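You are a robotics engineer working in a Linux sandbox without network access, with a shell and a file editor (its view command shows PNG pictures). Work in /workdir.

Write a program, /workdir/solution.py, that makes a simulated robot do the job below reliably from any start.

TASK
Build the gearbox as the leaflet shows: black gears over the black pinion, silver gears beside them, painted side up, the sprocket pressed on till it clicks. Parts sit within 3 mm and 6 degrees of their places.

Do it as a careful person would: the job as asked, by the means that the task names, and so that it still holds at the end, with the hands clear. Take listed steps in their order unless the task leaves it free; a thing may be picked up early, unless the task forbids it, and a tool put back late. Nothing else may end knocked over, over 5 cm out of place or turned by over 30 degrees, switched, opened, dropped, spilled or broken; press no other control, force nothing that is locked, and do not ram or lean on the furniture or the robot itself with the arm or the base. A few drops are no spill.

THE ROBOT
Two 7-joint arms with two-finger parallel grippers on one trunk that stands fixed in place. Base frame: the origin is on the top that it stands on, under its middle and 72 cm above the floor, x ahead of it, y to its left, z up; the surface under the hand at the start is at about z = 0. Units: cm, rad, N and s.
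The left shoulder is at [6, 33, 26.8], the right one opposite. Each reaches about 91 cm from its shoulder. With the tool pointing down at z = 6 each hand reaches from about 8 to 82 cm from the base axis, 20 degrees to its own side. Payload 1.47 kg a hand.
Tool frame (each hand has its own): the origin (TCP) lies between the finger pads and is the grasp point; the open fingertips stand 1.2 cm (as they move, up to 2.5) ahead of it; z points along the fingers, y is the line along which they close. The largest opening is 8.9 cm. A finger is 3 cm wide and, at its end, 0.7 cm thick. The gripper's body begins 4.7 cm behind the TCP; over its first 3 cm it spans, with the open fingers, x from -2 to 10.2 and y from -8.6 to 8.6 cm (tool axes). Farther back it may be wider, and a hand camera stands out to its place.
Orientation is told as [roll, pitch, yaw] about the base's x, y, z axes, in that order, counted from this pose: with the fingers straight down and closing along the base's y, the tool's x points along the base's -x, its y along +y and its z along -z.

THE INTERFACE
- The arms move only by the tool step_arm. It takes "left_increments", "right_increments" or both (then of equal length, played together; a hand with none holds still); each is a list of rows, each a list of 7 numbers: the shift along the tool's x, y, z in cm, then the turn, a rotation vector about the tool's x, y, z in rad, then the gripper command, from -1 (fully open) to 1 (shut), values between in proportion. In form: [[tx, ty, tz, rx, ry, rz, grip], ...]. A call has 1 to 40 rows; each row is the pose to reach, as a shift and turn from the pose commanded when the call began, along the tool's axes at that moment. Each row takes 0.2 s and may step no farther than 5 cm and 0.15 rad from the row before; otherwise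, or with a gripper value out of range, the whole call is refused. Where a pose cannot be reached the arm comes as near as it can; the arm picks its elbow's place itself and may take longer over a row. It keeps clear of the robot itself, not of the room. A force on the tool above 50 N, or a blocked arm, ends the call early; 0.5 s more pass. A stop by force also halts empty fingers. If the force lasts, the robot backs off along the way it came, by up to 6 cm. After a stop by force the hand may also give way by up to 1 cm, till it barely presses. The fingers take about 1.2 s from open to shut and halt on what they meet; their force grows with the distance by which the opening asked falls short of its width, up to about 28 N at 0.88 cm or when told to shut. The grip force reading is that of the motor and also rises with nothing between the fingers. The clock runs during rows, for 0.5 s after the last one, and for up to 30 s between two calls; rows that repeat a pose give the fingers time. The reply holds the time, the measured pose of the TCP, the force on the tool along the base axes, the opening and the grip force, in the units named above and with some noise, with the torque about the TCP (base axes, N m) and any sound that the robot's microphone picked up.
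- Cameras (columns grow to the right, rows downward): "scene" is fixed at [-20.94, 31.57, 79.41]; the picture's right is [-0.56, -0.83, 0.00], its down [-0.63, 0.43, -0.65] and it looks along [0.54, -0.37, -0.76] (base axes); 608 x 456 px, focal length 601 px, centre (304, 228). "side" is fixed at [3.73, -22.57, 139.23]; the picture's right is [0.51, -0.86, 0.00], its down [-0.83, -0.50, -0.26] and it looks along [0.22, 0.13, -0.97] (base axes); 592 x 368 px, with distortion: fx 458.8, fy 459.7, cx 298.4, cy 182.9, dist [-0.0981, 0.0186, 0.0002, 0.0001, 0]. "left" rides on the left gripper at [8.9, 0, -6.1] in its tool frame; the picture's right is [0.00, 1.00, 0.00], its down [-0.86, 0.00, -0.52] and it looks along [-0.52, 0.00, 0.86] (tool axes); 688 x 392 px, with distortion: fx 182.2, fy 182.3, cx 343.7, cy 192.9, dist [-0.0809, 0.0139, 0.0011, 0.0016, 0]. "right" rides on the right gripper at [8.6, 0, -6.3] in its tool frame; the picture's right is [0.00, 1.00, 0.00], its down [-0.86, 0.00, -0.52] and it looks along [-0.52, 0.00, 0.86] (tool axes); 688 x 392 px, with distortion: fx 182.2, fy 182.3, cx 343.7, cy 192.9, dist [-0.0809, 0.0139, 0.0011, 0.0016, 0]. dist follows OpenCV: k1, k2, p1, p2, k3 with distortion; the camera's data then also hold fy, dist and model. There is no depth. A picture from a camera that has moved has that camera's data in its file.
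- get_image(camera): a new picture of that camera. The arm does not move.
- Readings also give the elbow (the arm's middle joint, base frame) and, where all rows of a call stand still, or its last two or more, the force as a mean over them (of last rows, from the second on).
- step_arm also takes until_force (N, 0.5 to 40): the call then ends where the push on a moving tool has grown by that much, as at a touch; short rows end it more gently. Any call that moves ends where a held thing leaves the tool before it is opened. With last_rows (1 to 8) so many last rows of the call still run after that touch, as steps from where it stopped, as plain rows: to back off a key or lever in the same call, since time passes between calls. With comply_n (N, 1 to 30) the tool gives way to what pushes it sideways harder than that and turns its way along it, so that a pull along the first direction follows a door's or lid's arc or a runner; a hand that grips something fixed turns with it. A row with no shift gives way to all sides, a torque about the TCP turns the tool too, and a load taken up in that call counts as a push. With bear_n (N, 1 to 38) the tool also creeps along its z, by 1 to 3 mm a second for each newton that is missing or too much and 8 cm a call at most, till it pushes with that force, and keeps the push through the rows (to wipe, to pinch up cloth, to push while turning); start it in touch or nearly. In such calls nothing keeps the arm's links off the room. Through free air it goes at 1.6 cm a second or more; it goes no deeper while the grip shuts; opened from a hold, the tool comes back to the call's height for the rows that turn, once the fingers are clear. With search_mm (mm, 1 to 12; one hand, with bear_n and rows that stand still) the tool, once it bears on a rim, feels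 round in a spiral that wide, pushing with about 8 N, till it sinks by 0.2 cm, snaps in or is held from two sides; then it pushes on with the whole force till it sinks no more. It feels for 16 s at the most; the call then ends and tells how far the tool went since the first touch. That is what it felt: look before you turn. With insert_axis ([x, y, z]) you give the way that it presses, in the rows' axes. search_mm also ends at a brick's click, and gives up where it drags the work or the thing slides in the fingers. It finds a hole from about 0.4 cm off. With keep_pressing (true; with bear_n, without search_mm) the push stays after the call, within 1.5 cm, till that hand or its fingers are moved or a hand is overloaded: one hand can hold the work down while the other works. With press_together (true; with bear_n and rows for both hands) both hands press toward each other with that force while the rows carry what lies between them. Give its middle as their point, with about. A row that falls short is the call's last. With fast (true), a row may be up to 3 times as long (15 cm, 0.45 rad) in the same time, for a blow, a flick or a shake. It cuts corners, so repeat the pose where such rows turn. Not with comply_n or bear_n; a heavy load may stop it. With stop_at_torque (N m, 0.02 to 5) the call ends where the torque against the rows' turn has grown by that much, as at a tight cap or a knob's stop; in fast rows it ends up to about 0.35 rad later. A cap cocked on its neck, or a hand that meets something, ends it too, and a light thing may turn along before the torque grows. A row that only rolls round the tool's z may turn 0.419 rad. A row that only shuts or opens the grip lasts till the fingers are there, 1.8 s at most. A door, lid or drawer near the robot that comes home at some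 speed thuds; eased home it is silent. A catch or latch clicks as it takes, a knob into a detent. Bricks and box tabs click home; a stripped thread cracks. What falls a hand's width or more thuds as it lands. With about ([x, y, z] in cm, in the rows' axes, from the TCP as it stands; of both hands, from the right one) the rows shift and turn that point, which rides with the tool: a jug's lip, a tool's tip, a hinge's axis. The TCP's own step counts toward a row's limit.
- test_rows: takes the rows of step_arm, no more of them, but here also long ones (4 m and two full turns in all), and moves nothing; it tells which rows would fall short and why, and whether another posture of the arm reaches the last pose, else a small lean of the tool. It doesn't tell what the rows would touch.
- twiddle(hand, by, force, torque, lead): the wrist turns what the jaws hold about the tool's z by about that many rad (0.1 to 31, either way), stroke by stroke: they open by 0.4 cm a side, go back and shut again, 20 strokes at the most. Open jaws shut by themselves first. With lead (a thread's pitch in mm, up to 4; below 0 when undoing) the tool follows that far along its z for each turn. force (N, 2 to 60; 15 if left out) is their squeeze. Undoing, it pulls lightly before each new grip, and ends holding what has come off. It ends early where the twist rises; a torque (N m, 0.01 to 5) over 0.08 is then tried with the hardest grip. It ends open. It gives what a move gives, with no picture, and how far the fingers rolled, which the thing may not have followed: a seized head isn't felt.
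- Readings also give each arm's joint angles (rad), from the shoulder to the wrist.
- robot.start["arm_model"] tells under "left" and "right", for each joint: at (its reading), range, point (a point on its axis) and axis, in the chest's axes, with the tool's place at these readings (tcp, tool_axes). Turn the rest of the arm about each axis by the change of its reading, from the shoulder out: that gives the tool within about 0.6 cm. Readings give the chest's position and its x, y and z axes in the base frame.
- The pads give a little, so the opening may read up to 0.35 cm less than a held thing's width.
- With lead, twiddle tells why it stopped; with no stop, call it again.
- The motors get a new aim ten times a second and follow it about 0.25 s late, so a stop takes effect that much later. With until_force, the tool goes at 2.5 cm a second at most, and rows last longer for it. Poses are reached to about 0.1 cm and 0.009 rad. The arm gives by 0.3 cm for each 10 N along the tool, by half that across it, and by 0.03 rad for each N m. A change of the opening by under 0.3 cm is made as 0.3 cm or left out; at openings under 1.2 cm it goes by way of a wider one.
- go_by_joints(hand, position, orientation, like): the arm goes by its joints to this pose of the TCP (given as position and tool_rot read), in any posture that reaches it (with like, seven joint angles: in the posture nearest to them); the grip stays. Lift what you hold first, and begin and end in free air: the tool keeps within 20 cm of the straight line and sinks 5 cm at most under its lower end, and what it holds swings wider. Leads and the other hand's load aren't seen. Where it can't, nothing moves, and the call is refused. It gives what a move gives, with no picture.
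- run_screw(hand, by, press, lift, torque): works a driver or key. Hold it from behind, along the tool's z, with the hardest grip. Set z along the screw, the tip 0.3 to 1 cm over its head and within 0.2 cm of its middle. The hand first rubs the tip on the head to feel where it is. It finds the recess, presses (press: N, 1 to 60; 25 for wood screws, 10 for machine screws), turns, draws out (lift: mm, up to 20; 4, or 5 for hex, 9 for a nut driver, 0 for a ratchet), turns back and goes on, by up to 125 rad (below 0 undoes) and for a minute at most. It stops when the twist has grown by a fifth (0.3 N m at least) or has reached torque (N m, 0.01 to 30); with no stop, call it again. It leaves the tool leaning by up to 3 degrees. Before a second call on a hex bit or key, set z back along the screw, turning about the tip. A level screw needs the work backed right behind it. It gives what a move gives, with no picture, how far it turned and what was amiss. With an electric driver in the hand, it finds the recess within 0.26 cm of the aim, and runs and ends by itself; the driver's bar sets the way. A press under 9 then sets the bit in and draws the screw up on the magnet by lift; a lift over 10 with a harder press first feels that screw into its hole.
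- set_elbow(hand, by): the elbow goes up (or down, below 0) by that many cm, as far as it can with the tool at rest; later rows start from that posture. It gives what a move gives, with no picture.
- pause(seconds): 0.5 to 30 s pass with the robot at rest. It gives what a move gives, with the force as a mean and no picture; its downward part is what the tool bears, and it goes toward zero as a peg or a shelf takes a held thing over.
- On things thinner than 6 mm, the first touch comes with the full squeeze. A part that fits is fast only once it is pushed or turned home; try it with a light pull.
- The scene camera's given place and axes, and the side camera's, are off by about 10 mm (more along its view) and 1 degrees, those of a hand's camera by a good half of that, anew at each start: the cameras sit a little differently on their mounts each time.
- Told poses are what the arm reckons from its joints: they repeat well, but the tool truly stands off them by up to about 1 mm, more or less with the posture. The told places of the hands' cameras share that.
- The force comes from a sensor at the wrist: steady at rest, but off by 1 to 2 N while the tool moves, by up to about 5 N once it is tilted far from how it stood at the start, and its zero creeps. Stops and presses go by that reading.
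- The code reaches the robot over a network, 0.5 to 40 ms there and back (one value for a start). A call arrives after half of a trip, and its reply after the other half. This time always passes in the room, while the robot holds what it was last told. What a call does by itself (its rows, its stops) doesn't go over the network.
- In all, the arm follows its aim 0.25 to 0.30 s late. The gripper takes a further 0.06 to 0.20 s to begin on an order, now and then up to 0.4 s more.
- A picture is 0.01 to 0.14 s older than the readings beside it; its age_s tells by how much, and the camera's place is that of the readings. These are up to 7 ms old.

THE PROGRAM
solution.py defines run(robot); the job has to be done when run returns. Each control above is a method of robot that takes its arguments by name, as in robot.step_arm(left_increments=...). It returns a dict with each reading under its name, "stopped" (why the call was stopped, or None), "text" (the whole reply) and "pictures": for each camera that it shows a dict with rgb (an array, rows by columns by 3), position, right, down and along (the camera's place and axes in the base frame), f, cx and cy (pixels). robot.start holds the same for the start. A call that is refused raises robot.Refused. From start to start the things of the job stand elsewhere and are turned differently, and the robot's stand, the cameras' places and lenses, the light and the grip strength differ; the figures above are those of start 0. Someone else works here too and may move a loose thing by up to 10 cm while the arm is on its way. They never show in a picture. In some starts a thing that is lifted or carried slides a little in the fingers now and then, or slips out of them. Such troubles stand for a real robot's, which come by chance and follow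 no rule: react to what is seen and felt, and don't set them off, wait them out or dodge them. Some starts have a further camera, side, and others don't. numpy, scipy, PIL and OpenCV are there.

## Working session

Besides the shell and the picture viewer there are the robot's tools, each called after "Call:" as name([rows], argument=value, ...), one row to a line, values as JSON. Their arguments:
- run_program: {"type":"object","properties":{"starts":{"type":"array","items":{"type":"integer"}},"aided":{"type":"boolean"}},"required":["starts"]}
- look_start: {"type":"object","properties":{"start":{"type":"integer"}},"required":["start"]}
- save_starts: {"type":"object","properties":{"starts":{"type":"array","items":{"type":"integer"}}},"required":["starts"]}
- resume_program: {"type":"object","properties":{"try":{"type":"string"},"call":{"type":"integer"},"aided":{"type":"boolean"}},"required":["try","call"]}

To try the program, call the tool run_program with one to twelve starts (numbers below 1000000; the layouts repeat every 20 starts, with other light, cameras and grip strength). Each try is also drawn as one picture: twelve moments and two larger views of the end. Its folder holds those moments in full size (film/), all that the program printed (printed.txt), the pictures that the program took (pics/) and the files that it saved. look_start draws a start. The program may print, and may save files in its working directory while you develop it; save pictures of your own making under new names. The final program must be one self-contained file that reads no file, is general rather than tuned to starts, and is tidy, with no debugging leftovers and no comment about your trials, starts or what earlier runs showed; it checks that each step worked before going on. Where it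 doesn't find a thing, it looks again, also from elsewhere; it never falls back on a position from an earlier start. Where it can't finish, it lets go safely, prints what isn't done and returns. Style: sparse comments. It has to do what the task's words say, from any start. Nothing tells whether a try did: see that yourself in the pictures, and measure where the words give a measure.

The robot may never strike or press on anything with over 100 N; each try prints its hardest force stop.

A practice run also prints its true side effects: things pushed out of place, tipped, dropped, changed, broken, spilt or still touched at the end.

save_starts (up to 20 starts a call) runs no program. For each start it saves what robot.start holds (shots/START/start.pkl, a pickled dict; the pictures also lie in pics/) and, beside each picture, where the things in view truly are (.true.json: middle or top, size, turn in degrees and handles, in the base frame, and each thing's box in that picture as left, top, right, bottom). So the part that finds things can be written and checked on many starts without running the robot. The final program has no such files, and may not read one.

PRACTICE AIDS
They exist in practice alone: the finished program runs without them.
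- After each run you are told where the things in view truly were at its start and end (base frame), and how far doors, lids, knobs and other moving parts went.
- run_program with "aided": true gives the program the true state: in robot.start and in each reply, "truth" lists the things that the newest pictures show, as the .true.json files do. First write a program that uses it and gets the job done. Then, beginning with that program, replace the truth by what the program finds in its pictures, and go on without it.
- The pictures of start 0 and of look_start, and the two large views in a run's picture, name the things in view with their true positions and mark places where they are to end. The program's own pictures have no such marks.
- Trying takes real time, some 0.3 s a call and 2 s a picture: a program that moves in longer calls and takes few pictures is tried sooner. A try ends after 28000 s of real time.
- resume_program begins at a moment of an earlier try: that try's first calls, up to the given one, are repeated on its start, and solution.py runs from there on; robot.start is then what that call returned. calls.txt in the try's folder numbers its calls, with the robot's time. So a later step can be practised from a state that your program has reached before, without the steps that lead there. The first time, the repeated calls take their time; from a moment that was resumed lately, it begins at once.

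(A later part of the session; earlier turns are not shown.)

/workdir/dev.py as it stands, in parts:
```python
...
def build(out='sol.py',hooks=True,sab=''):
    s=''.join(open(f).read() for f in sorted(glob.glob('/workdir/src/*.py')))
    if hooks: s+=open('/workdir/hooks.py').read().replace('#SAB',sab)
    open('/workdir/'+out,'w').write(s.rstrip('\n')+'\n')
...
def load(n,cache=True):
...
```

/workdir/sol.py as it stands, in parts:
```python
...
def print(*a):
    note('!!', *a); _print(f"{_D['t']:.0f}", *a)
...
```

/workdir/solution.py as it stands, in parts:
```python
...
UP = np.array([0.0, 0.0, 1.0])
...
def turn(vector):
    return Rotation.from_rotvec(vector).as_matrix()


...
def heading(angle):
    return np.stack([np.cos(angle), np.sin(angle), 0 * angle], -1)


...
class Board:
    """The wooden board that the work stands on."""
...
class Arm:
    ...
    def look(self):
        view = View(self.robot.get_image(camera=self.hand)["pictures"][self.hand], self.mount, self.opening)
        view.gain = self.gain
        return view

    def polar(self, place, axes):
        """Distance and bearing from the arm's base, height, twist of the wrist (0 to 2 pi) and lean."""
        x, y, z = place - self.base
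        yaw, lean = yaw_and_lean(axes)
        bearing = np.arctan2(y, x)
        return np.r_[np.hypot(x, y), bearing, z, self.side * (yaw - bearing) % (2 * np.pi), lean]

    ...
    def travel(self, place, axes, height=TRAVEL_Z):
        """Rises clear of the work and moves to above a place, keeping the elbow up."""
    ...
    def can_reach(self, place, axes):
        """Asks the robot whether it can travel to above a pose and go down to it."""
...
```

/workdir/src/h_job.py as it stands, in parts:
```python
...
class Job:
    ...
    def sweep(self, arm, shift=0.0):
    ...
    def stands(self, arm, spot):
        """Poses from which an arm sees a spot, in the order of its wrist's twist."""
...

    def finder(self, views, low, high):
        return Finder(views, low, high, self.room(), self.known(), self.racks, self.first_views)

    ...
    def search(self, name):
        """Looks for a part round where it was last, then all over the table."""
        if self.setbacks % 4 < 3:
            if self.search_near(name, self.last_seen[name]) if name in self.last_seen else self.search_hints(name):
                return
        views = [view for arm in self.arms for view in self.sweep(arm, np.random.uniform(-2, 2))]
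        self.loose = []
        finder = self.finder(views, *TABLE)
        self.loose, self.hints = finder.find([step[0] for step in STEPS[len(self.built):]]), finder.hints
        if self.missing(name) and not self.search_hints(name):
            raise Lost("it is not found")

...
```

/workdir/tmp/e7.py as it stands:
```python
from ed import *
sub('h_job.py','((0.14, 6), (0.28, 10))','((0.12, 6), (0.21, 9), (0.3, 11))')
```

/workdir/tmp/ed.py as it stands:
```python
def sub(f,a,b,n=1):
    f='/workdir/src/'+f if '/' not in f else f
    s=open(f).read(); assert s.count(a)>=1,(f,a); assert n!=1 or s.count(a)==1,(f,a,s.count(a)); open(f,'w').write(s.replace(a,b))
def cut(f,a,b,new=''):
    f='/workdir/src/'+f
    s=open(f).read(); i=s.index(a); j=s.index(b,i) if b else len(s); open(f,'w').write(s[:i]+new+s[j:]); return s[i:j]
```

```bash
cd /workdir && export PYTHONPATH=tmp:$PYTHONPATH && ./py - <<'E'
from ed import *
sub('h_job.py','''    def finder(self, views, low, high):
''','''    def look_along_edge(self, arm):
        """Pictures of the arm's half of the board's edge from outside, where a leaning part shows its face."""
        board, views = self.board, []
        ways = heading(np.arange(1, 24, 2) * np.pi / 12)
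        ways /= abs(ways).max(1, keepdims=True)
        spots = board.middle + (ways * np.r_[board.half, 0]) @ board.axes.T
        outwards = np.trunc(1.01 * ways) @ board.axes.T
        for i in np.argsort(arm.side * np.arctan2(*(spots - board.middle).T[1::-1]))[6:]:
            poses = sorted(self.stands(arm, spots[i]), key=lambda pose: -(pose[0] + 9 * pose[1][:, 0]) @ outwards[i])
            pose = next((pose for pose in poses if arm.can_reach(*pose)), None)
            if pose:
                arm.travel(*pose)
                views.append(arm.look())
        return views

    def finder(self, views, low, high):
''')
sub('h_job.py','''        views = [view for arm in self.arms for view in self.sweep(arm, np.random.uniform(-2, 2))]
''','''        views = [view for arm in self.arms
                 for view in self.sweep(arm, np.random.uniform(-2, 2)) + self.look_along_edge(arm)]
''')
E
cat > tmp/edge.py <<'E'
from dev import *
class R: start=pickle.load(open('shots/0/start.pkl','rb'))
job=Job(R)
for cy in (-12,-2,8):
    b=Board.__new__(Board); b.middle=np.array([36.5,cy,0]); b.half=np.array([36.2,15.6]); b.axes=turn(np.pi/2*UP); job.board=b
    for arm in job.arms:
        arm.can_reach=lambda *a:True; arm.look=lambda:None; out=[]
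        arm.travel=lambda p,a:out.append(f'{p[:2].round()} cam {(p+8.7*a[:,0])[:2].round()} tw {arm.polar(p,a)[3]:.1f}')
        job.look_along_edge(arm); print(cy,arm.hand,*out,sep=' | ')
E
./py tmp/edge.py; ./py -c "from dev import *; build('solution.py')"
```

```text
-12 | left | [44. -2.] cam [52. -2.] tw 3.9 | [46. 22.] cam [51. 29.] tw 4.5 | [41. 21.] cam [41. 30.] tw 5.0 | [32. 21.] cam [32. 30.] tw 5.1 | [27. 23.] cam [18. 23.] tw 0.5 | [24. -2.] cam [15. -2.] tw 1.1
-12 | right | [ 44. -22.] cam [ 52. -22.] tw 3.4 | [ 46. -46.] cam [ 51. -53.] tw 3.9 | [ 41. -45.] cam [ 41. -54.] tw 4.4 | [ 32. -45.] cam [ 32. -54.] tw 4.3 | [ 24. -47.] cam [ 17. -52.] tw 5.1 | [ 25. -21.] cam [ 17. -21.] tw 0.6
-2 | left | [44.  8.] cam [52.  8.] tw 3.7 | [46. 32.] cam [51. 39.] tw 4.2 | [41. 31.] cam [41. 40.] tw 4.8 | [32. 31.] cam [32. 40.] tw 4.8 | [29. 31.] cam [25. 39.] tw 5.3 | [24.  8.] cam [15.  8.] tw 1.0
-2 | right | [ 44. -12.] cam [ 52. -12.] tw 3.7 | [ 46. -36.] cam [ 51. -43.] tw 4.1 | [ 41. -35.] cam [ 41. -44.] tw 4.6 | [ 32. -35.] cam [ 32. -44.] tw 4.6 | [ 29. -38.] cam [ 21. -42.] tw 5.6 | [ 24. -12.] cam [ 15. -12.] tw 0.9
8 | left | [44. 18.] cam [52. 18.] tw 3.5 | [46. 42.] cam [51. 49.] tw 4.0 | [41. 41.] cam [41. 50.] tw 4.5 | [32. 41.] cam [32. 50.] tw 4.4 | [26. 44.] cam [19. 49.] tw 5.3 | [24. 18.] cam [15. 18.] tw 0.7
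8 | right | [44. -2.] cam [52. -2.] tw 3.8 | [ 46. -26.] cam [ 51. -33.] tw 4.4 | [ 41. -25.] cam [ 41. -34.] tw 4.9 | [ 32. -25.] cam [ 32. -34.] tw 5.0 | [ 27. -24.] cam [ 23. -31.] tw 5.7 | [24. -2.] cam [15. -2.] tw 1.1
```

Call:
run_program(starts=[138,135,132], aided=false)

```text
start 138: the program ran to its end; ended at 908 s after 522 calls; force stops 0; side effects: none; picture: runs/045_start138/film.png
truly, at the start (base frame, cm): pinion shaft middle [44.0, 15.0, 6.6], turned -90.0 degrees; plain shaft middle [44.0, 9.0, 7.3], turned -90.0 degrees; red ringed silver gear middle [17.3, 37.9, 0.7], turned 80.0 degrees; yellow ringed silver gear middle [33.5, 25.5, 2.2], turned -90.0 degrees; yellow ringed black gear middle [18.3, 16.6, 0.7], turned 72.0 degrees; blue ringed silver gear middle [32.7, 37.2, 2.2], turned -104.0 degrees; blue ringed black gear middle [35.2, -19.4, 2.2], turned -175.0 degrees; green ringed silver gear middle [36.4, -10.1, 2.2], turned 162.0 degrees; green ringed black gear middle [43.9, 27.4, 2.2], turned -99.0 degrees; bronze spacer middle [50.5, 10.7, 1.9], turned 108.0 degrees; dowel pin middle [24.0, -7.8, 3.0], turned -90.0 degrees; ball bearing middle [26.9, -16.7, 2.0], turned 142.0 degrees; bronze spacer middle [38.2, 3.9, 1.9], turned 6.0 degrees; dowel pin middle [24.0, -12.0, 3.0], turned -90.0 degrees; ball bearing middle [28.8, -8.6, 2.0], turned 114.0 degrees; shift drum middle [44.0, 2.5, 6.8], turned -90.0 degrees
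truly, at the end (base frame, cm): pinion shaft middle [28.5, 12.2, 7.2], turned -90.0 degrees; plain shaft middle [28.5, 8.0, 7.9], turned -96.0 degrees; red ringed silver gear middle [28.5, 8.0, 5.2], turned -17.0 degrees; yellow ringed silver gear middle [28.5, 7.9, 6.6], turned -104.0 degrees; yellow ringed black gear middle [28.5, 12.2, 6.6], turned -16.0 degrees; blue ringed silver gear middle [28.6, 8.0, 8.0], turned -164.0 degrees; blue ringed black gear middle [28.5, 12.2, 8.0], turned 155.0 degrees; green ringed silver gear middle [28.6, 8.0, 9.4], turned 86.0 degrees; green ringed black gear middle [28.6, 12.2, 9.4], turned -145.0 degrees; bronze spacer middle [28.5, 12.1, 10.5], turned 34.0 degrees; dowel pin middle [28.5, -0.2, 11.0], turned -106.0 degrees; ball bearing middle [28.5, 12.2, 11.7], turned 127.0 degrees; bronze spacer middle [28.5, 8.0, 10.5], turned 80.0 degrees; ball bearing middle [28.5, 8.0, 11.7], turned 55.0 degrees; shift drum middle [28.5, 3.0, 7.4], turned -90.0 degrees; bearing plate middle [28.5, 8.0, 11.4], turned -90.0 degrees
built 18 sim 908.0 real 1521 calls 522 views 100

start 135: the program ran to its end; ended at 1066 s after 619 calls; force stops 0; side effects: none; picture: runs/045_start135/film.png
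truly, at the start (base frame, cm): pinion shaft middle [44.0, -5.0, 6.6], turned -90.0 degrees; plain shaft middle [44.0, -11.0, 7.3], turned -90.0 degrees; red ringed silver gear middle [18.0, 22.8, 0.7], turned -56.0 degrees; yellow ringed silver gear middle [33.5, 5.5, 2.2], turned -90.0 degrees; yellow ringed black gear middle [14.8, -1.5, 0.7], turned 72.0 degrees; blue ringed silver gear middle [26.6, 7.5, 2.2], turned -115.0 degrees; blue ringed black gear middle [35.4, -34.1, 2.2], turned -32.0 degrees; green ringed silver gear middle [30.4, -27.7, 2.2], turned 95.0 degrees; green ringed black gear middle [42.7, 11.0, 2.2], turned -90.0 degrees; bronze spacer middle [52.8, -3.4, 1.1], turned 88.0 degrees; dowel pin middle [24.0, -27.8, 3.0], turned -90.0 degrees; ball bearing middle [50.1, -22.9, 2.0], turned -141.0 degrees; bronze spacer middle [15.1, 14.7, 0.4], turned -145.0 degrees; dowel pin middle [24.0, -32.0, 3.0], turned -90.0 degrees; ball bearing middle [21.0, -47.7, 1.5], turned -1.0 degrees; shift drum middle [44.0, -17.5, 6.8], turned -90.0 degrees
truly, at the end (base frame, cm): pinion shaft middle [28.5, -7.8, 7.2], turned -75.0 degrees; plain shaft middle [28.5, -12.0, 7.9], turned -75.0 degrees; red ringed silver gear middle [28.5, -12.0, 5.2], turned -147.0 degrees; yellow ringed silver gear middle [28.5, -12.0, 6.6], turned -103.0 degrees; yellow ringed black gear middle [28.5, -7.8, 6.6], turned 145.0 degrees; blue ringed silver gear middle [28.5, -12.0, 8.0], turned -130.0 degrees; blue ringed black gear middle [28.5, -7.8, 8.0], turned 28.0 degrees; green ringed silver gear middle [28.5, -12.0, 9.4], turned -83.0 degrees; green ringed black gear middle [28.5, -7.8, 9.4], turned -90.0 degrees; bronze spacer middle [28.5, -12.0, 10.5],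 turned -152.0 degrees; ball bearing middle [28.5, -7.8, 11.7], turned 38.0 degrees; dowel pin middle [28.5, -20.1, 11.0], turned -57.0 degrees; ball bearing middle [28.5, -12.0, 11.7], turned 63.0 degrees; shift drum middle [28.5, -17.0, 7.4], turned -90.0 degrees; bearing plate middle [28.5, -12.0, 11.4], turned -90.0 degrees; drive sprocket middle [28.5, -12.0, 12.7], turned 165.0 degrees
574 spacer: it is no longer where it was
built 18 sim 1065.9 real 1619 calls 619 views 117

start 132: the program ran to its end; ended at 966 s after 573 calls; force stops 0; side effects: none; picture: runs/045_start132/film.png
truly, at the start (base frame, cm): pinion shaft middle [44.0, -5.0, 6.6], turned -90.0 degrees; plain shaft middle [44.0, -11.0, 7.3], turned -90.0 degrees; red ringed silver gear middle [16.6, 18.5, 0.7], turned -173.0 degrees; yellow ringed silver gear middle [33.8, 9.1, 2.2], turned 79.0 degrees; yellow ringed black gear middle [26.6, 4.0, 2.2], turned -27.0 degrees; blue ringed silver gear middle [31.0, 16.9, 2.2], turned -51.0 degrees; blue ringed black gear middle [32.5, -35.6, 2.2], turned -90.0 degrees; green ringed silver gear middle [33.9, -29.6, 2.2], turned -33.0 degrees; green ringed black gear middle [46.2, 10.9, 2.2], turned 152.0 degrees; bronze spacer middle [47.8, -2.9, 1.9], turned -76.0 degrees; dowel pin middle [24.0, -27.8, 3.0], turned -90.0 degrees; ball bearing middle [49.9, -20.1, 2.0], turned -115.0 degrees; bronze spacer middle [50.1, 17.7, 1.9], turned 155.0 degrees; dowel pin middle [24.0, -32.0, 3.0], turned -90.0 degrees; ball bearing middle [26.8, -47.8, 2.0], turned -143.0 degrees; shift drum middle [44.0, -17.5, 6.8], turned -90.0 degrees
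truly, at the end (base frame, cm): pinion shaft middle [28.6, -7.8, 7.2], turned -77.0 degrees; plain shaft middle [28.6, -12.0, 7.9], turned -76.0 degrees; red ringed silver gear middle [28.6, -12.0, 5.2], turned 94.0 degrees; yellow ringed silver gear middle [28.6, -12.0, 6.6], turned 78.0 degrees; yellow ringed black gear middle [28.6, -7.8, 6.6], turned 2.0 degrees; blue ringed silver gear middle [28.6, -12.0, 8.0], turned -81.0 degrees; blue ringed black gear middle [28.6, -7.8, 8.0], turned -45.0 degrees; green ringed silver gear middle [28.6, -12.0, 9.4], turned -19.0 degrees; green ringed black gear middle [28.6, -7.8, 9.4], turned 152.0 degrees; bronze spacer middle [28.5, -12.0, 10.5], turned 10.0 degrees; ball bearing middle [28.6, -7.8, 11.7], turned -175.0 degrees; bronze spacer middle [28.6, -7.8, 10.5], turned 95.0 degrees; dowel pin middle [28.5, -20.2, 11.0], turned -59.0 degrees; ball bearing middle [28.6, -12.0, 11.7], turned -144.0 degrees; shift drum middle [28.6, -17.0, 7.4], turned -90.0 degrees; bearing plate middle [28.6, -12.0, 11.4], turned -90.0 degrees
189 red silver gear: it is no longer where it was
built 18 sim 966.3 real 1638 calls 573 views 104
```

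```bash
cd /workdir && for s in 138 135 132; do echo == $s; grep -E "grasp|!!|touched|set down|odd|RESET|text" runs/045_start$s/notes.txt | grep -v "heard" | cut -c1-150 | awk '/grasp/{print $1,$2,$4,$5,$6,$(NF-12),$(NF-11),$NF; next}{print}' | tail -n 32; done
```

```text
== 138
66 v21 pinion shaft [44.06 right 1.11 True
131 v26 plain shaft [44.02 right 1.00 True
173 v31 red silver gear left 18.44 False
191 v33 set down [43.27 35.73 4.19] [135.00 -23.20] tilt 0.00 drop 0.01 -12.82
216 v36 red silver gear left 0.63 True
262 v40 yellow black gear right 2.30 True
314 v44 yellow silver gear left 0.51 True
349 v48 blue black gear left 1.28 True
385 v52 blue silver gear left 0.41 True
422 v56 green black gear left 0.65 True
455 v60 green silver gear left 1.34 True
499 v64 spacer [50.55 10.60 right 4.50 True
533 v68 spacer [38.22 3.83 right 5.71 True
568 v72 dowel [23.96 -12.04 right 2.43 True
627 v75 dowel [23.95 -7.85 right 2.46 True
683 v78 shift drum [44.01 right 0.93 True
719 v83 bridge [42.50 -16.09 right 0.77 True
752 v87 bearing [26.88 -16.75 right 1.01 True
801 v90 text ['stopped in row 8 (right hand): the held thing left the tool; the commanded pose is now the measured one'] opening 4.76 1.99
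805 v91 bearing [28.78 -8.66 right 4.34 True
856 v94 text ['stopped in row 9 (right hand): the held thing left the tool; the commanded pose is now the measured one'] opening 4.76 1.99
861 v95 sprocket [29.71 -26.35 right 6.50 True
== 135
71 v21 pinion shaft [44.05 right 0.84 True
135 v26 plain shaft [44.00 right 0.76 True
176 v31 red silver gear left 17.37 False
194 v33 set down [29.00 17.57 4.18] [90.00 -17.93] tilt 0.00 drop 0.00 -14.99
219 v36 red silver gear left 0.41 True
259 v40 yellow black gear left 0.80 True
296 v44 yellow silver gear left 0.99 True
340 v48 blue black gear right 0.49 True
373 v52 blue silver gear right 0.76 True
409 v56 green black gear right 1.01 True
442 v60 green silver gear right 2.40 True
483 v64 spacer [15.02 14.72 right 1.61 True
517 v68 spacer [52.97 -3.35 right 34.30 False
537 v70 set down [45.00 7.54 4.37] [270.00 -4.38] tilt 127.50 drop 0.00 -7.83
562 v73 spacer [45.17 6.43 right 1.45 True
574 v74 !! spacer: it is no longer where it was
585 v77 spacer [48.56 11.73 right 1.57 True
628 v81 dowel [24.09 -27.75 left 5.94 True
690 v84 dowel [24.08 -31.97 left 8.65 True
766 v87 shift drum [44.12 left 1.15 True
809 v92 bridge [42.62 -36.04 right 0.86 True
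852 v99 bearing [50.24 -22.87 right 4.48 True
916 v103 bearing [21.08 -47.72 right 19.38 False
937 v105 set down [40.99 7.70 4.12] [270.00 2.33] tilt 7.50 drop 0.00 -12.91
968 v108 bearing [41.11 7.80 right 1.43 True
1019 v111 text ['stopped in row 7 (right hand): the held thing left the tool; the commanded pose is now the measured one'] opening 4.44 2.00
1023 v112 sprocket [33.61 -44.41 right 5.39 True
== 132
70 v21 pinion shaft [44.03 right 0.83 True
144 v26 plain shaft [44.00 right 0.76 True
178 v31 red silver gear right 6.69 True
189 v32 !! red silver gear: it is no longer where it was
209 v35 red silver gear left 18.40 False
230 v37 set down [41.00 17.59 4.22] [90.00 -26.13] tilt 0.00 drop 0.00 -12.75
254 v40 red silver gear left 0.64 True
294 v44 yellow black gear left 1.38 True
327 v48 yellow silver gear left 0.62 True
372 v52 blue black gear right 0.43 True
405 v56 blue silver gear right 1.04 True
442 v60 green black gear right 1.04 True
475 v64 green silver gear right 0.55 True
510 v68 spacer [50.13 17.71 right 3.12 True
550 v72 spacer [47.82 -2.97 left 6.86 True
585 v76 dowel [24.00 -27.88 left 6.24 True
641 v79 dowel [24.02 -32.10 left 8.94 True
699 v82 shift drum [44.02 left 1.15 True
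750 v87 bridge [42.50 -36.13 right 0.86 True
796 v91 bearing [49.92 -20.20 right 2.72 True
844 v94 text ['stopped in row 7 (right hand): the held thing left the tool; the commanded pose is now the measured one'] opening 4.44 1.95
849 v95 bearing [26.81 -47.87 right 2.72 True
899 v98 text ['stopped in row 2 (right hand): the held thing left the tool; the commanded pose is now the measured one'] opening 4.44 2.01
907 v98 text ['stopped in row 7 (right hand): the held thing left the tool; the commanded pose is now the measured one'] opening 4.44 2.04
912 v99 sprocket [35.00 -43.56 right 5.43 True
```

```bash
cd /workdir && export PYTHONPATH=tmp:$PYTHONPATH && ./py tmp/endm.py 045; ./py tmp/endm.py 039
```

```text
045_start132 [ 28.56 -12.08   1.51] sprocket +0.00 (0.38) bearing -0.20 (0.82) bridge -0.30 (0.12)
045_start135 [ 28.62 -11.88   1.56] sprocket +0.00 (0.37) bearing -0.20 (0.83) bridge -0.55 (0.16)
045_start138 [28.52  7.97  1.54] sprocket +0.00 (0.36) bearing -0.10 (0.83) bridge -0.45 (0.12)
039_start130 [ 28.72 -12.04   1.48] sprocket +0.00 (0.36) bearing -0.20 (0.83) bridge -0.30 (0.13)
039_start131 [28.53  3.03  1.46] sprocket +0.00 (0.33) bearing +0.00 (0.83) bridge -0.55 (0.15)
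039_start132 [ 28.58 -12.07   1.51] sprocket +0.00 (0.39) bearing -0.25 (0.84) bridge -0.55 (0.12)
039_start133 [28.56 -1.97  1.5 ] sprocket +0.15 (0.34) bearing +0.00 (0.82) bridge -0.25 (0.11)
039_start134 [28.44 -2.11  1.47] sprocket +0.00 (0.32) bearing +0.00 (0.83) bridge -0.30 (0.12)
039_start135 [ 28.65 -11.87   1.58] sprocket +0.00 (0.35) bearing -0.20 (0.83) bridge -0.40 (0.15)
039_start136 [28.35 -1.94  1.51] sprocket +0.05 (0.30) bearing +0.00 (0.82) bridge -0.35 (0.15)
039_start137 [28.32 -1.95  1.51] sprocket +0.05 (0.32) bearing +0.00 (0.84) bridge -0.45 (0.13)
039_start138 [28.56  7.97  1.57] sprocket +0.00 (0.09) bearing +0.00 (0.31) bridge -0.15 (0.04)
039_start139 [28.63 -7.04  1.52] sprocket +0.00 (0.28) bearing -0.20 (0.78) bridge -0.50 (0.13)
```

```bash
cd /workdir && ./py final.py && cp solution.py final_v3.py && grep -n "setbacks" solution.py
```

```text
lines 1652 long [] False
once []
attrs never read set()
1165:        self.last_seen, self.tried, self.clicked, self.setbacks = {}, [], False, 0
1279:        if self.setbacks % 4 < 3:
1612:        for self.setbacks in range(10):
```

Call:
run_program(starts=[140,141,142,143,144,145,146,147,148,149], aided=false)

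```text
start 140: the simulator could not run this start; take another

start 141: the simulator could not run this start; take another

start 142: the simulator could not run this start; take another

start 143: the simulator could not run this start; take another

start 144: the simulator could not run this start; take another

start 145: the simulator could not run this start; take another

start 146: the simulator could not run this start; take another

start 147: the simulator could not run this start; take another

start 148: the simulator could not run this start; take another

start 149: the simulator could not run this start; take another
```

```bash
cd /workdir; df -h . /tmp | cat; du -sh runs shots tmp; free -m; ls runs | tail -4; ls -la solution.py; ./py -c "import runpy; print(runpy.run_path('solution.py')['run'])"; ps aux --sort=-%cpu | head -5 | cut -c1-160
```

```text
Filesystem      Size  Used Avail Use% Mounted on
/dev/vda        252G   11G   71G  14% /
/dev/vda        252G   11G   71G  14% /
8.6G	runs
92M	shots
643M	tmp
               total        used        free      shared  buff/cache   available
Mem:            3984         339        3456          13         444        3644
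Swap:              0           0           0
046_start146
046_start147
046_start148
046_start149
-rw-r--r-- 1 agent agent 84170 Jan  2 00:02 solution.py
<function run at 0x7fd9950dd800>
USER       PID %CPU %MEM    VSZ   RSS TTY      STAT START   TIME COMMAND
root         1  0.4  0.3  66156 14272 ?        S<Ll Jan01   5:14 /process_api --firecracker-init --addr 0.0.0.0:2024 --max-ws-buffer-size 32768 --block-local-co
root     11113  0.4  0.0      0     0 ?        I    Jan01   0:18 [kdamond.0]
root     12243  0.0  0.0      0     0 ?        I    00:09   0:00 [kworker/1:2-virtio_vsock]
```

```bash
cd /workdir && ls -la runs/046_start140 runs/046_start149; for f in runs/046_start140/*.txt; do echo $f; tail -n 5 $f | cut -c1-200; done
```

```text
runs/046_start140:
total 120
drwxr-xr-x   4 agent agent  4096 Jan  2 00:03 .
drwxr-xr-x 151 agent agent  4096 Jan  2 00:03 ..
drwxr-xr-x   2 agent agent 20480 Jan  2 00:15 .link
drwxr-xr-x   2 agent agent  4096 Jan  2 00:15 pics
-rw-r--r--   1 agent agent    47 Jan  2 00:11 printed.txt
-rw-r--r--   1 agent agent 84170 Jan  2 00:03 solution.py

runs/046_start149:
total 120
drwxr-xr-x   4 agent agent  4096 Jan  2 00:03 .
drwxr-xr-x 151 agent agent  4096 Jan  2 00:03 ..
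drwxr-xr-x   2 agent agent 20480 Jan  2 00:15 .link
drwxr-xr-x   2 agent agent  4096 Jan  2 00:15 pics
-rw-r--r--   1 agent agent     0 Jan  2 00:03 printed.txt
-rw-r--r--   1 agent agent 84170 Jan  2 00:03 solution.py
runs/046_start140/printed.txt
blue black gear: it slipped out of the fingers
```

Call:
run_program(starts=[160], aided=false)

```text
start 160: the program ran to its end; ended at 863 s after 524 calls; force stops 0; side effects: none; picture: runs/047_start160/film.png
truly, at the start (base frame, cm): pinion shaft middle [44.0, 0.0, 6.6], turned -90.0 degrees; plain shaft middle [44.0, -6.0, 7.3], turned -90.0 degrees; red ringed silver gear middle [16.5, 20.1, 0.7], turned -167.0 degrees; yellow ringed silver gear middle [33.5, 10.5, 2.2], turned -90.0 degrees; yellow ringed black gear middle [27.6, 13.0, 2.2], turned 110.0 degrees; blue ringed silver gear middle [36.4, 18.4, 2.2], turned 47.0 degrees; blue ringed black gear middle [33.6, -34.7, 2.2], turned -85.0 degrees; green ringed silver gear middle [36.5, -24.2, 2.2], turned 25.0 degrees; green ringed black gear middle [45.4, 16.5, 2.2], turned -76.0 degrees; bronze spacer middle [50.2, 23.3, 1.9], turned -117.0 degrees; dowel pin middle [24.0, -22.8, 3.0], turned -90.0 degrees; ball bearing middle [49.1, -28.0, 2.0], turned 12.0 degrees; bronze spacer middle [18.6, 11.6, 0.4], turned 45.0 degrees; dowel pin middle [24.0, -27.0, 3.0], turned -90.0 degrees; ball bearing middle [20.3, -25.6, 1.4], turned 82.0 degrees; shift drum middle [44.0, -12.5, 6.8], turned -90.0 degrees
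truly, at the end (base frame, cm): pinion shaft middle [28.5, -2.8, 7.2], turned -90.0 degrees; plain shaft middle [28.5, -7.0, 7.9], turned -78.0 degrees; red ringed silver gear middle [28.5, -7.1, 5.2], turned 87.0 degrees; yellow ringed silver gear middle [28.5, -7.1, 6.6], turned -103.0 degrees; yellow ringed black gear middle [28.5, -2.8, 6.6], turned 60.0 degrees; blue ringed silver gear middle [28.5, -7.1, 8.0], turned 32.0 degrees; blue ringed black gear middle [28.6, -2.8, 8.0], turned -40.0 degrees; green ringed silver gear middle [28.5, -7.0, 9.4], turned 129.0 degrees; green ringed black gear middle [28.5, -2.8, 9.4], turned -76.0 degrees; bronze spacer middle [28.5, -7.1, 10.5], turned -71.0 degrees; ball bearing middle [28.5, -2.9, 11.7], turned -34.0 degrees; bronze spacer middle [28.5, -2.9, 10.5], turned -45.0 degrees; dowel pin middle [28.5, -15.2, 11.0], turned -60.0 degrees; ball bearing middle [28.5, -7.1, 11.7], turned 168.0 degrees; shift drum middle [28.5, -12.0, 7.4], turned -90.0 degrees; bearing plate middle [28.5, -7.1, 11.4], turned -90.0 degrees
```

Call:
run_program(starts=[161,162,163,164,165,166,167,168,169], aided=false)

```text
start 161: the program ran to its end; ended at 884 s after 541 calls; force stops 0; side effects: none; picture: runs/048_start161/film.png
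truly, at the start (base frame, cm): pinion shaft middle [44.0, 5.0, 6.6], turned -90.0 degrees; plain shaft middle [44.0, -1.0, 7.3], turned -90.0 degrees; red ringed silver gear middle [22.7, 21.0, 2.2], turned 2.0 degrees; yellow ringed silver gear middle [33.5, 15.5, 2.2], turned -90.0 degrees; yellow ringed black gear middle [24.7, 15.0, 2.2], turned -90.0 degrees; blue ringed silver gear middle [37.0, 28.1, 2.2], turned -25.0 degrees; blue ringed black gear middle [32.5, -25.6, 2.2], turned -90.0 degrees; green ringed silver gear middle [41.0, -12.6, 2.2], turned -101.0 degrees; green ringed black gear middle [48.5, 17.5, 2.2], turned 21.0 degrees; bronze spacer middle [16.8, 21.4, 0.4], turned -28.0 degrees; dowel pin middle [24.0, -17.8, 3.0], turned -90.0 degrees; ball bearing middle [23.2, -37.3, 2.0], turned 118.0 degrees; bronze spacer middle [47.9, 11.2, 1.9], turned -90.0 degrees; dowel pin middle [24.0, -22.0, 3.0], turned -90.0 degrees; ball bearing middle [50.7, -21.6, 2.0], turned -10.0 degrees; shift drum middle [44.0, -7.5, 6.8], turned -90.0 degrees
truly, at the end (base frame, cm): pinion shaft middle [28.6, 2.2, 7.2], turned -91.0 degrees; plain shaft middle [28.6, -2.0, 7.9], turned -90.0 degrees; red ringed silver gear middle [28.6, -2.0, 5.2], turned -33.0 degrees; yellow ringed silver gear middle [28.6, -2.0, 6.6], turned -103.0 degrees; yellow ringed black gear middle [28.6, 2.2, 6.6], turned -104.0 degrees; blue ringed silver gear middle [28.6, -2.0, 8.0], turned -70.0 degrees; blue ringed black gear middle [28.6, 2.2, 8.0], turned -58.0 degrees; green ringed silver gear middle [28.6, -2.0, 9.4], turned -101.0 degrees; green ringed black gear middle [28.6, 2.2, 9.4], turned 66.0 degrees; bronze spacer middle [28.6, -2.0, 10.5], turned -30.0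 degrees; dowel pin middle [28.5, 6.2, 11.0], turned -75.0 degrees; ball bearing middle [28.6, -2.0, 11.7], turned -151.0 degrees; dowel pin middle [28.5, -10.2, 11.0], turned -60.0 degrees; ball bearing middle [28.6, 2.2, 11.7], turned -70.0 degrees; shift drum middle [28.6, -7.0, 7.4], turned -90.0 degrees; bearing plate middle [28.6, -2.0, 11.4], turned -90.0 degrees
blue black gear: it is no longer where it was

start 162: the program ran to its end; ended at 939 s after 573 calls; force stops 0; side effects: none; picture: runs/048_start162/film.png
truly, at the start (base frame, cm): pinion shaft middle [44.0, 5.0, 6.6], turned -90.0 degrees; plain shaft middle [44.0, -1.0, 7.3], turned -90.0 degrees; red ringed silver gear middle [25.5, 24.2, 2.2], turned -65.0 degrees; yellow ringed silver gear middle [36.1, 17.2, 2.2], turned -67.0 degrees; yellow ringed black gear middle [21.3, 17.2, 2.2], turned 112.0 degrees; blue ringed silver gear middle [33.5, 27.1, 2.2], turned 31.0 degrees; blue ringed black gear middle [32.5, -25.6, 2.2], turned -90.0 degrees; green ringed silver gear middle [29.4, -17.6, 2.2], turned -45.0 degrees; green ringed black gear middle [51.9, 21.7, 2.2], turned -116.0 degrees; bronze spacer middle [43.1, 23.5, 1.9], turned -13.0 degrees; dowel pin middle [24.0, -17.8, 3.0], turned -90.0 degrees; ball bearing middle [23.5, -37.3, 2.0], turned 97.0 degrees; bronze spacer middle [51.6, 10.9, 1.9], turned 165.0 degrees; dowel pin middle [24.0, -22.0, 3.0], turned -90.0 degrees; ball bearing middle [19.9, -31.3, 1.2], turned -81.0 degrees; shift drum middle [44.0, -7.5, 6.8], turned -90.0 degrees
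truly, at the end (base frame, cm): pinion shaft middle [28.5, 2.2, 7.2], turned -90.0 degrees; plain shaft middle [28.5, -2.0, 7.9], turned -87.0 degrees; red ringed silver gear middle [28.5, -2.0, 5.2], turned -100.0 degrees; yellow ringed silver gear middle [28.5, -2.0, 6.6], turned -79.0 degrees; yellow ringed black gear middle [28.4, 2.2, 6.6], turned 77.0 degrees; blue ringed silver gear middle [28.5, -1.9, 8.0], turned 1.0 degrees; blue ringed black gear middle [28.4, 2.2, 8.0], turned -59.0 degrees; green ringed silver gear middle [28.5, -2.0, 9.4], turned -45.0 degrees; green ringed black gear middle [28.5, 2.3, 9.4], turned -124.0 degrees; bronze spacer middle [28.5, 2.2, 10.5], turned -43.0 degrees; ball bearing middle [28.5, 2.3, 11.7], turned -143.0 degrees; bronze spacer middle [28.5, -2.0, 10.5], turned -135.0 degrees; dowel pin middle [28.5, -10.2, 11.0], turned -59.0 degrees; ball bearing middle [28.5, -1.9, 11.7], turned -6.0 degrees; shift drum middle [28.5, -7.0, 7.4], turned -90.0 degrees; bearing plate middle [28.5, -2.0, 11.4], turned -90.0 degrees
green black gear: it is no longer where it was

start 163: the program ran to its end; ended at 1066 s after 640 calls; force stops 0; side effects: none; picture: runs/048_start163/film.png
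truly, at the start (base frame, cm): pinion shaft middle [44.0, 5.0, 6.6], turned -90.0 degrees; plain shaft middle [44.0, -1.0, 7.3], turned -90.0 degrees; red ringed silver gear middle [23.1, 26.4, 2.2], turned -178.0 degrees; yellow ringed silver gear middle [35.1, 15.3, 2.2], turned -171.0 degrees; yellow ringed black gear middle [19.2, 19.1, 0.7], turned -23.0 degrees; blue ringed silver gear middle [32.1, 22.6, 2.2], turned 125.0 degrees; blue ringed black gear middle [32.5, -25.6, 2.2], turned -90.0 degrees; green ringed silver gear middle [32.0, -18.5, 2.2], turned -90.0 degrees; green ringed black gear middle [42.7, 21.0, 2.2], turned -90.0 degrees; bronze spacer middle [50.5, 10.8, 1.9], turned -8.0 degrees; dowel pin middle [24.0, -17.8, 3.0], turned -90.0 degrees; ball bearing middle [48.3, -22.0, 2.0], turned 40.0 degrees; bronze spacer middle [50.0, 27.5, 1.9], turned 107.0 degrees; dowel pin middle [24.0, -22.0, 3.0], turned -90.0 degrees; ball bearing middle [24.3, -35.7, 2.0], turned 91.0 degrees; shift drum middle [44.0, -7.5, 6.8], turned -90.0 degrees
truly, at the end (base frame, cm): pinion shaft middle [28.5, 2.2, 7.2], turned -90.0 degrees; plain shaft middle [28.5, -2.0, 7.9], turned -81.0 degrees; red ringed silver gear middle [28.5, -2.0, 5.2], turned -166.0 degrees; yellow ringed silver gear middle [28.5, -2.0, 6.6], turned -170.0 degrees; yellow ringed black gear middle [28.5, 2.2, 6.6], turned -21.0 degrees; blue ringed silver gear middle [28.5, -2.0, 8.0], turned 52.0 degrees; blue ringed black gear middle [28.4, 2.2, 8.0], turned -59.0 degrees; green ringed silver gear middle [28.5, -2.0, 9.4], turned -75.0 degrees; green ringed black gear middle [28.5, 2.2, 9.4], turned -167.0 degrees; bronze spacer middle [28.5, -2.0, 10.5], turned 53.0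 degrees; dowel pin middle [28.5, 6.2, 11.0], turned -59.0 degrees; ball bearing middle [28.5, 2.2, 11.7], turned -5.0 degrees; bronze spacer middle [28.5, 2.2, 10.5], turned 152.0 degrees; dowel pin middle [28.4, -10.2, 11.0], turned -57.0 degrees; ball bearing middle [28.5, -2.0, 11.7], turned 91.0 degrees; shift drum middle [28.5, -7.0, 7.4], turned -90.0 degrees
red silver gear: it slipped out of the fingers
yellow black gear: the fingers did not close on it as they should
blue silver gear: it slipped out of the fingers
green black gear: it slipped out of the fingers

start 164: the program ran to its end; ended at 1045 s after 618 calls; force stops 0; side effects: none; picture: runs/048_start164/film.png
truly, at the start (base frame, cm): pinion shaft middle [44.0, 10.0, 6.6], turned -90.0 degrees; plain shaft middle [44.0, 4.0, 7.3], turned -90.0 degrees; red ringed silver gear middle [17.9, 29.4, 0.7], turned 29.0 degrees; yellow ringed silver gear middle [29.5, 20.8, 2.2], turned -100.0 degrees; yellow ringed black gear middle [20.2, 21.2, 1.6], turned -83.0 degrees; blue ringed silver gear middle [33.6, 28.2, 2.2], turned -139.0 degrees; blue ringed black gear middle [32.5, -20.6, 2.2], turned -90.0 degrees; green ringed silver gear middle [34.1, -12.7, 2.2], turned 154.0 degrees; green ringed black gear middle [42.7, 22.6, 2.2], turned -11.0 degrees; bronze spacer middle [53.7, 29.2, 0.4], turned -147.0 degrees; dowel pin middle [24.0, -12.8, 3.0], turned -90.0 degrees; ball bearing middle [27.7, -26.7, 2.0], turned 65.0 degrees; bronze spacer middle [27.3, 30.6, 1.9], turned 41.0 degrees; dowel pin middle [24.0, -17.0, 3.0], turned -90.0 degrees; ball bearing middle [20.2, -30.7, 1.3], turned -64.0 degrees; shift drum middle [44.0, -2.5, 6.8], turned -90.0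 degrees
truly, at the end (base frame, cm): pinion shaft middle [28.5, 7.2, 7.2], turned -91.0 degrees; plain shaft middle [28.5, 3.0, 7.9], turned -91.0 degrees; red ringed silver gear middle [28.5, 3.0, 5.2], turned -102.0 degrees; yellow ringed silver gear middle [28.5, 3.0, 6.6], turned -130.0 degrees; yellow ringed black gear middle [28.5, 7.2, 6.6], turned 57.0 degrees; blue ringed silver gear middle [28.5, 3.0, 8.0], turned 176.0 degrees; blue ringed black gear middle [28.5, 7.1, 8.0], turned -76.0 degrees; green ringed silver gear middle [28.5, 3.0, 9.4], turned 173.0 degrees; green ringed black gear middle [28.6, 7.2, 9.4], turned -41.0 degrees; bronze spacer middle [28.5, 3.0, 10.5], turned 139.0 degrees; dowel pin middle [28.5, 11.2, 11.0], turned -75.0 degrees; ball bearing middle [28.5, 7.2, 11.7], turned 96.0 degrees; bronze spacer middle [28.5, 7.2, 10.5], turned 11.0 degrees; dowel pin middle [28.5, -5.2, 11.0], turned -59.0 degrees; ball bearing middle [28.5, 3.0, 11.7], turned 4.0 degrees; shift drum middle [28.5, -2.0, 7.4], turned -90.0 degrees
green silver gear: it is no longer where it was

start 165: the program ran to its end; ended at 846 s after 507 calls; force stops 0; side effects: none; picture: runs/048_start165/film.png
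truly, at the start (base frame, cm): pinion shaft middle [44.0, 0.0, 6.6], turned -90.0 degrees; plain shaft middle [44.0, -6.0, 7.3], turned -90.0 degrees; red ringed silver gear middle [25.3, 19.4, 2.2], turned 31.0 degrees; yellow ringed silver gear middle [35.0, 11.5, 2.2], turned -155.0 degrees; yellow ringed black gear middle [18.1, 4.0, 0.7], turned -174.0 degrees; blue ringed silver gear middle [35.9, 21.8, 2.2], turned 163.0 degrees; blue ringed black gear middle [33.5, -32.4, 2.2], turned 76.0 degrees; green ringed silver gear middle [32.0, -23.5, 2.2], turned -90.0 degrees; green ringed black gear middle [43.9, 13.3, 2.2], turned -45.0 degrees; bronze spacer middle [49.8, 14.9, 1.9], turned -100.0 degrees; dowel pin middle [24.0, -22.8, 3.0], turned -90.0 degrees; ball bearing middle [48.5, -25.9, 2.0], turned -1.0 degrees; bronze spacer middle [50.4, -1.4, 1.9], turned -156.0 degrees; dowel pin middle [24.0, -27.0, 3.0], turned -90.0 degrees; ball bearing middle [23.6, -32.6, 2.0], turned 104.0 degrees; shift drum middle [44.0, -12.5, 6.8], turned -90.0 degrees
truly, at the end (base frame, cm): pinion shaft middle [28.5, -2.8, 7.2], turned -90.0 degrees; plain shaft middle [28.5, -7.0, 7.9], turned -79.0 degrees; red ringed silver gear middle [28.5, -7.0, 5.2], turned 4.0 degrees; yellow ringed silver gear middle [28.5, -7.0, 6.6], turned -169.0 degrees; yellow ringed black gear middle [28.5, -2.8, 6.6], turned 151.0 degrees; blue ringed silver gear middle [28.6, -7.0, 8.0], turned 134.0 degrees; blue ringed black gear middle [28.5, -2.8, 8.0], turned 121.0 degrees; green ringed silver gear middle [28.5, -7.0, 9.4], turned -75.0 degrees; green ringed black gear middle [28.6, -2.8, 9.4], turned -106.0 degrees; bronze spacer middle [28.6, -2.8, 10.5], turned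 -39.0 degrees; dowel pin middle [28.5, 1.2, 11.0], turned -75.0 degrees; ball bearing middle [28.5, -2.8, 11.7], turned -61.0 degrees; bronze spacer middle [28.5, -7.0, 10.5], turned -81.0 degrees; dowel pin middle [28.5, -15.2, 11.0], turned -59.0 degrees; ball bearing middle [28.5, -7.0, 11.7], turned 119.0 degrees; shift drum middle [28.5, -12.0, 7.4], turned -91.0 degrees
yellow black gear: it is no longer where it was

start 166: the program ran to its end; ended at 884 s after 535 calls; force stops 0; side effects: none; picture: runs/048_start166/film.png
truly, at the start (base frame, cm): pinion shaft middle [44.0, -5.0, 6.6], turned -90.0 degrees; plain shaft middle [44.0, -11.0, 7.3], turned -90.0 degrees; red ringed silver gear middle [16.9, 17.8, 0.7], turned 20.0 degrees; yellow ringed silver gear middle [32.0, 7.3, 2.2], turned 165.0 degrees; yellow ringed black gear middle [21.3, 7.8, 2.2], turned 25.0 degrees; blue ringed silver gear middle [32.2, 18.1, 2.2], turned 27.0 degrees; blue ringed black gear middle [35.7, -36.2, 2.2], turned -137.0 degrees; green ringed silver gear middle [30.2, -29.6, 2.2], turned 97.0 degrees; green ringed black gear middle [46.0, 11.7, 2.2], turned 46.0 degrees; bronze spacer middle [50.0, 2.7, 1.9], turned 167.0 degrees; dowel pin middle [24.0, -27.8, 3.0], turned -90.0 degrees; ball bearing middle [21.2, -38.9, 2.0], turned -94.0 degrees; bronze spacer middle [49.4, -17.5, 1.9], turned 81.0 degrees; dowel pin middle [24.0, -32.0, 3.0], turned -90.0 degrees; ball bearing middle [40.0, -22.4, 2.0], turned -24.0 degrees; shift drum middle [44.0, -17.5, 6.8], turned -90.0 degrees
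truly, at the end (base frame, cm): pinion shaft middle [28.5, -7.8, 7.2], turned -75.0 degrees; plain shaft middle [28.5, -12.0, 7.9], turned -76.0 degrees; red ringed silver gear middle [28.5, -12.0, 5.2], turned -71.0 degrees; yellow ringed silver gear middle [28.5, -12.0, 6.6], turned 149.0 degrees; yellow ringed black gear middle [28.5, -7.8, 6.6], turned 12.0 degrees; blue ringed silver gear middle [28.5, -12.0, 8.0], turned 11.0 degrees; blue ringed black gear middle [28.5, -7.8, 8.0], turned -77.0 degrees; green ringed silver gear middle [28.5, -11.9, 9.4], turned 172.0 degrees; green ringed black gear middle [28.5, -7.8, 9.4], turned 30.0 degrees; bronze spacer middle [28.5, -7.8, 10.5], turned -132.0 degrees; ball bearing middle [28.5, -12.0, 11.7], turned 27.0 degrees; bronze spacer middle [28.5, -12.0, 10.5], turned 154.0 degrees; dowel pin middle [28.5, -20.2, 11.0], turned -60.0 degrees; ball bearing middle [28.5, -7.8, 11.7], turned 51.0 degrees; shift drum middle [28.5, -17.0, 7.4], turned -90.0 degrees; bearing plate middle [28.5, -12.0, 11.4], turned -90.0 degrees
green black gear: it slipped out of the fingers

start 167: the program ran to its end; ended at 965 s after 587 calls; force stops 1, the hardest at 50 N; side effects: none; picture: runs/048_start167/film.png
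truly, at the start (base frame, cm): pinion shaft middle [44.0, 15.0, 6.6], turned -90.0 degrees; plain shaft middle [44.0, 9.0, 7.3], turned -90.0 degrees; red ringed silver gear middle [16.4, 42.9, 0.7], turned -38.0 degrees; yellow ringed silver gear middle [35.0, 29.9, 2.2], turned -87.0 degrees; yellow ringed black gear middle [24.7, 25.0, 2.2], turned -90.0 degrees; blue ringed silver gear middle [34.1, 37.7, 2.2], turned 56.0 degrees; blue ringed black gear middle [28.4, -17.1, 2.2], turned -89.0 degrees; green ringed silver gear middle [29.6, -8.2, 2.2], turned -36.0 degrees; green ringed black gear middle [42.3, 32.8, 2.2], turned -54.0 degrees; bronze spacer middle [39.7, 15.3, 1.9], turned -59.0 degrees; dowel pin middle [24.0, -7.8, 3.0], turned -90.0 degrees; ball bearing middle [40.7, -3.2, 2.0], turned -149.0 degrees; bronze spacer middle [50.2, 31.8, 1.9], turned -103.0 degrees; dowel pin middle [24.0, -12.0, 3.0], turned -90.0 degrees; ball bearing middle [20.2, -24.7, 1.4], turned -77.0 degrees; shift drum middle [44.0, 2.5, 6.8], turned -90.0 degrees
truly, at the end (base frame, cm): pinion shaft middle [28.6, 12.2, 7.2], turned -90.0 degrees; plain shaft middle [28.6, 8.0, 7.9], turned -97.0 degrees; red ringed silver gear middle [28.6, 8.0, 5.2], turned -172.0 degrees; yellow ringed silver gear middle [28.6, 8.0, 6.6], turned -147.0 degrees; yellow ringed black gear middle [28.6, 12.2, 6.6], turned -120.0 degrees; blue ringed silver gear middle [28.6, 8.1, 8.0], turned -4.0 degrees; blue ringed black gear middle [28.6, 12.2, 8.0], turned -89.0 degrees; green ringed silver gear middle [28.7, 8.0, 9.4], turned -35.0 degrees; green ringed black gear middle [28.6, 12.2, 9.4], turned -99.0 degrees; bronze spacer middle [28.7, 8.0, 10.5], turned -149.0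 degrees; dowel pin middle [28.6, 16.2, 11.0], turned -75.0 degrees; ball bearing middle [28.6, 12.2, 11.7], turned -148.0 degrees; bronze spacer middle [28.7, 12.2, 10.5], turned -103.0 degrees; dowel pin middle [28.6, -0.1, 11.1], turned -79.0 degrees; ball bearing middle [28.6, 8.0, 11.7], turned -61.0 degrees; shift drum middle [28.6, 3.0, 7.4], turned -105.0 degrees
bearing: the left arm was stopped: stopped in row 5 (left hand): the force on the tool passed its limit at 50 N (the readings are from after the stop); the commanded pose is now the measured one

start 168: the program ran to its end; ended at 990 s after 582 calls; force stops 0; side effects: none; picture: runs/048_start168/film.png
truly, at the start (base frame, cm): pinion shaft middle [39.0, 10.0, 6.6], turned -90.0 degrees; plain shaft middle [39.0, 4.0, 7.3], turned -90.0 degrees; red ringed silver gear middle [20.3, 27.0, 2.2], turned -149.0 degrees; yellow ringed silver gear middle [28.5, 20.5, 2.2], turned -90.0 degrees; yellow ringed black gear middle [11.5, 21.6, 0.7], turned 129.0 degrees; blue ringed silver gear middle [33.6, 34.4, 2.2], turned -3.0 degrees; blue ringed black gear middle [29.8, -21.2, 2.2], turned 147.0 degrees; green ringed silver gear middle [28.9, -12.7, 2.2], turned -145.0 degrees; green ringed black gear middle [40.8, 25.2, 2.2], turned 169.0 degrees; bronze spacer middle [41.8, 32.8, 1.9], turned 24.0 degrees; dowel pin middle [19.0, -12.8, 3.0], turned -90.0 degrees; ball bearing middle [15.3, -23.4, 1.4], turned 123.0 degrees; bronze spacer middle [49.6, 16.9, 0.4], turned -164.0 degrees; dowel pin middle [19.0, -17.0, 3.0], turned -90.0 degrees; ball bearing middle [33.9, -6.4, 2.0], turned -99.0 degrees; shift drum middle [39.0, -2.5, 6.8], turned -90.0 degrees
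truly, at the end (base frame, cm): pinion shaft middle [23.5, 7.2, 7.2], turned -90.0 degrees; plain shaft middle [23.5, 3.0, 7.9], turned -92.0 degrees; red ringed silver gear middle [23.6, 3.0, 5.2], turned 169.0 degrees; yellow ringed silver gear middle [23.5, 3.0, 6.6], turned -102.0 degrees; yellow ringed black gear middle [23.5, 7.2, 6.6], turned 146.0 degrees; blue ringed silver gear middle [23.5, 3.0, 8.0], turned -47.0 degrees; blue ringed black gear middle [23.6, 7.2, 8.0], turned 163.0 degrees; green ringed silver gear middle [23.6, 3.0, 9.4], turned -159.0 degrees; green ringed black gear middle [23.6, 7.2, 9.4], turned 139.0 degrees; bronze spacer middle [23.5, 7.3, 10.5], turned -6.0 degrees; dowel pin middle [23.6, 11.2, 11.0], turned -102.0 degrees; ball bearing middle [23.5, 3.0, 11.7], turned 12.0 degrees; bronze spacer middle [23.5, 3.0, 10.5], turned 103.0 degrees; dowel pin middle [23.5, -5.2, 11.0], turned -58.0 degrees; ball bearing middle [23.5, 7.2, 11.7], turned 171.0 degrees; shift drum middle [23.5, -2.0, 7.4], turned -90.0 degrees
red silver gear: it is no longer where it was

start 169: the program ran to its end; ended at 899 s after 539 calls; force stops 0; side effects: none; picture: runs/048_start169/film.png
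truly, at the start (base frame, cm): pinion shaft middle [44.0, -5.0, 6.6], turned -90.0 degrees; plain shaft middle [44.0, -11.0, 7.3], turned -90.0 degrees; red ringed silver gear middle [17.3, 19.8, 0.7], turned 134.0 degrees; yellow ringed silver gear middle [31.7, 8.1, 2.2], turned 79.0 degrees; yellow ringed black gear middle [15.5, 0.4, 0.7], turned -17.0 degrees; blue ringed silver gear middle [34.5, 14.5, 2.2], turned -90.0 degrees; blue ringed black gear middle [36.4, -35.6, 2.2], turned 124.0 degrees; green ringed silver gear middle [32.0, -28.5, 2.2], turned -90.0 degrees; green ringed black gear middle [41.2, 10.3, 2.2], turned -157.0 degrees; bronze spacer middle [21.5, 11.5, 1.9], turned 152.0 degrees; dowel pin middle [24.0, -27.8, 3.0], turned -90.0 degrees; ball bearing middle [49.1, -29.2, 2.0], turned -177.0 degrees; bronze spacer middle [47.7, 17.3, 1.9], turned 27.0 degrees; dowel pin middle [24.0, -32.0, 3.0], turned -90.0 degrees; ball bearing middle [23.6, -36.4, 2.0], turned 94.0 degrees; shift drum middle [44.0, -17.5, 6.8], turned -90.0 degrees
truly, at the end (base frame, cm): pinion shaft middle [28.5, -7.8, 7.2], turned -75.0 degrees; plain shaft middle [28.6, -12.0, 7.9], turned -75.0 degrees; red ringed silver gear middle [28.6, -12.0, 5.2], turned 45.0 degrees; yellow ringed silver gear middle [28.6, -12.0, 6.6], turned 107.0 degrees; yellow ringed black gear middle [28.5, -7.8, 6.6], turned -48.0 degrees; blue ringed silver gear middle [28.5, -12.0, 8.0], turned -105.0 degrees; blue ringed black gear middle [28.5, -7.9, 8.0], turned -161.0 degrees; green ringed silver gear middle [28.5, -12.0, 9.4], turned 75.0 degrees; green ringed black gear middle [28.6, -7.8, 9.4], turned -157.0 degrees; bronze spacer middle [28.5, -7.8, 10.5], turned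 123.0 degrees; ball bearing middle [28.6, -7.8, 11.7], turned -147.0 degrees; bronze spacer middle [28.5, -12.0, 10.5], turned -4.0 degrees; dowel pin middle [28.5, -20.2, 11.0], turned -60.0 degrees; ball bearing middle [28.6, -12.0, 11.7], turned 169.0 degrees; shift drum middle [28.6, -17.0, 7.4], turned -90.0 degrees; bearing plate middle [28.5, -12.0, 11.4], turned -90.0 degrees
yellow silver gear: it slipped out of the fingers
```

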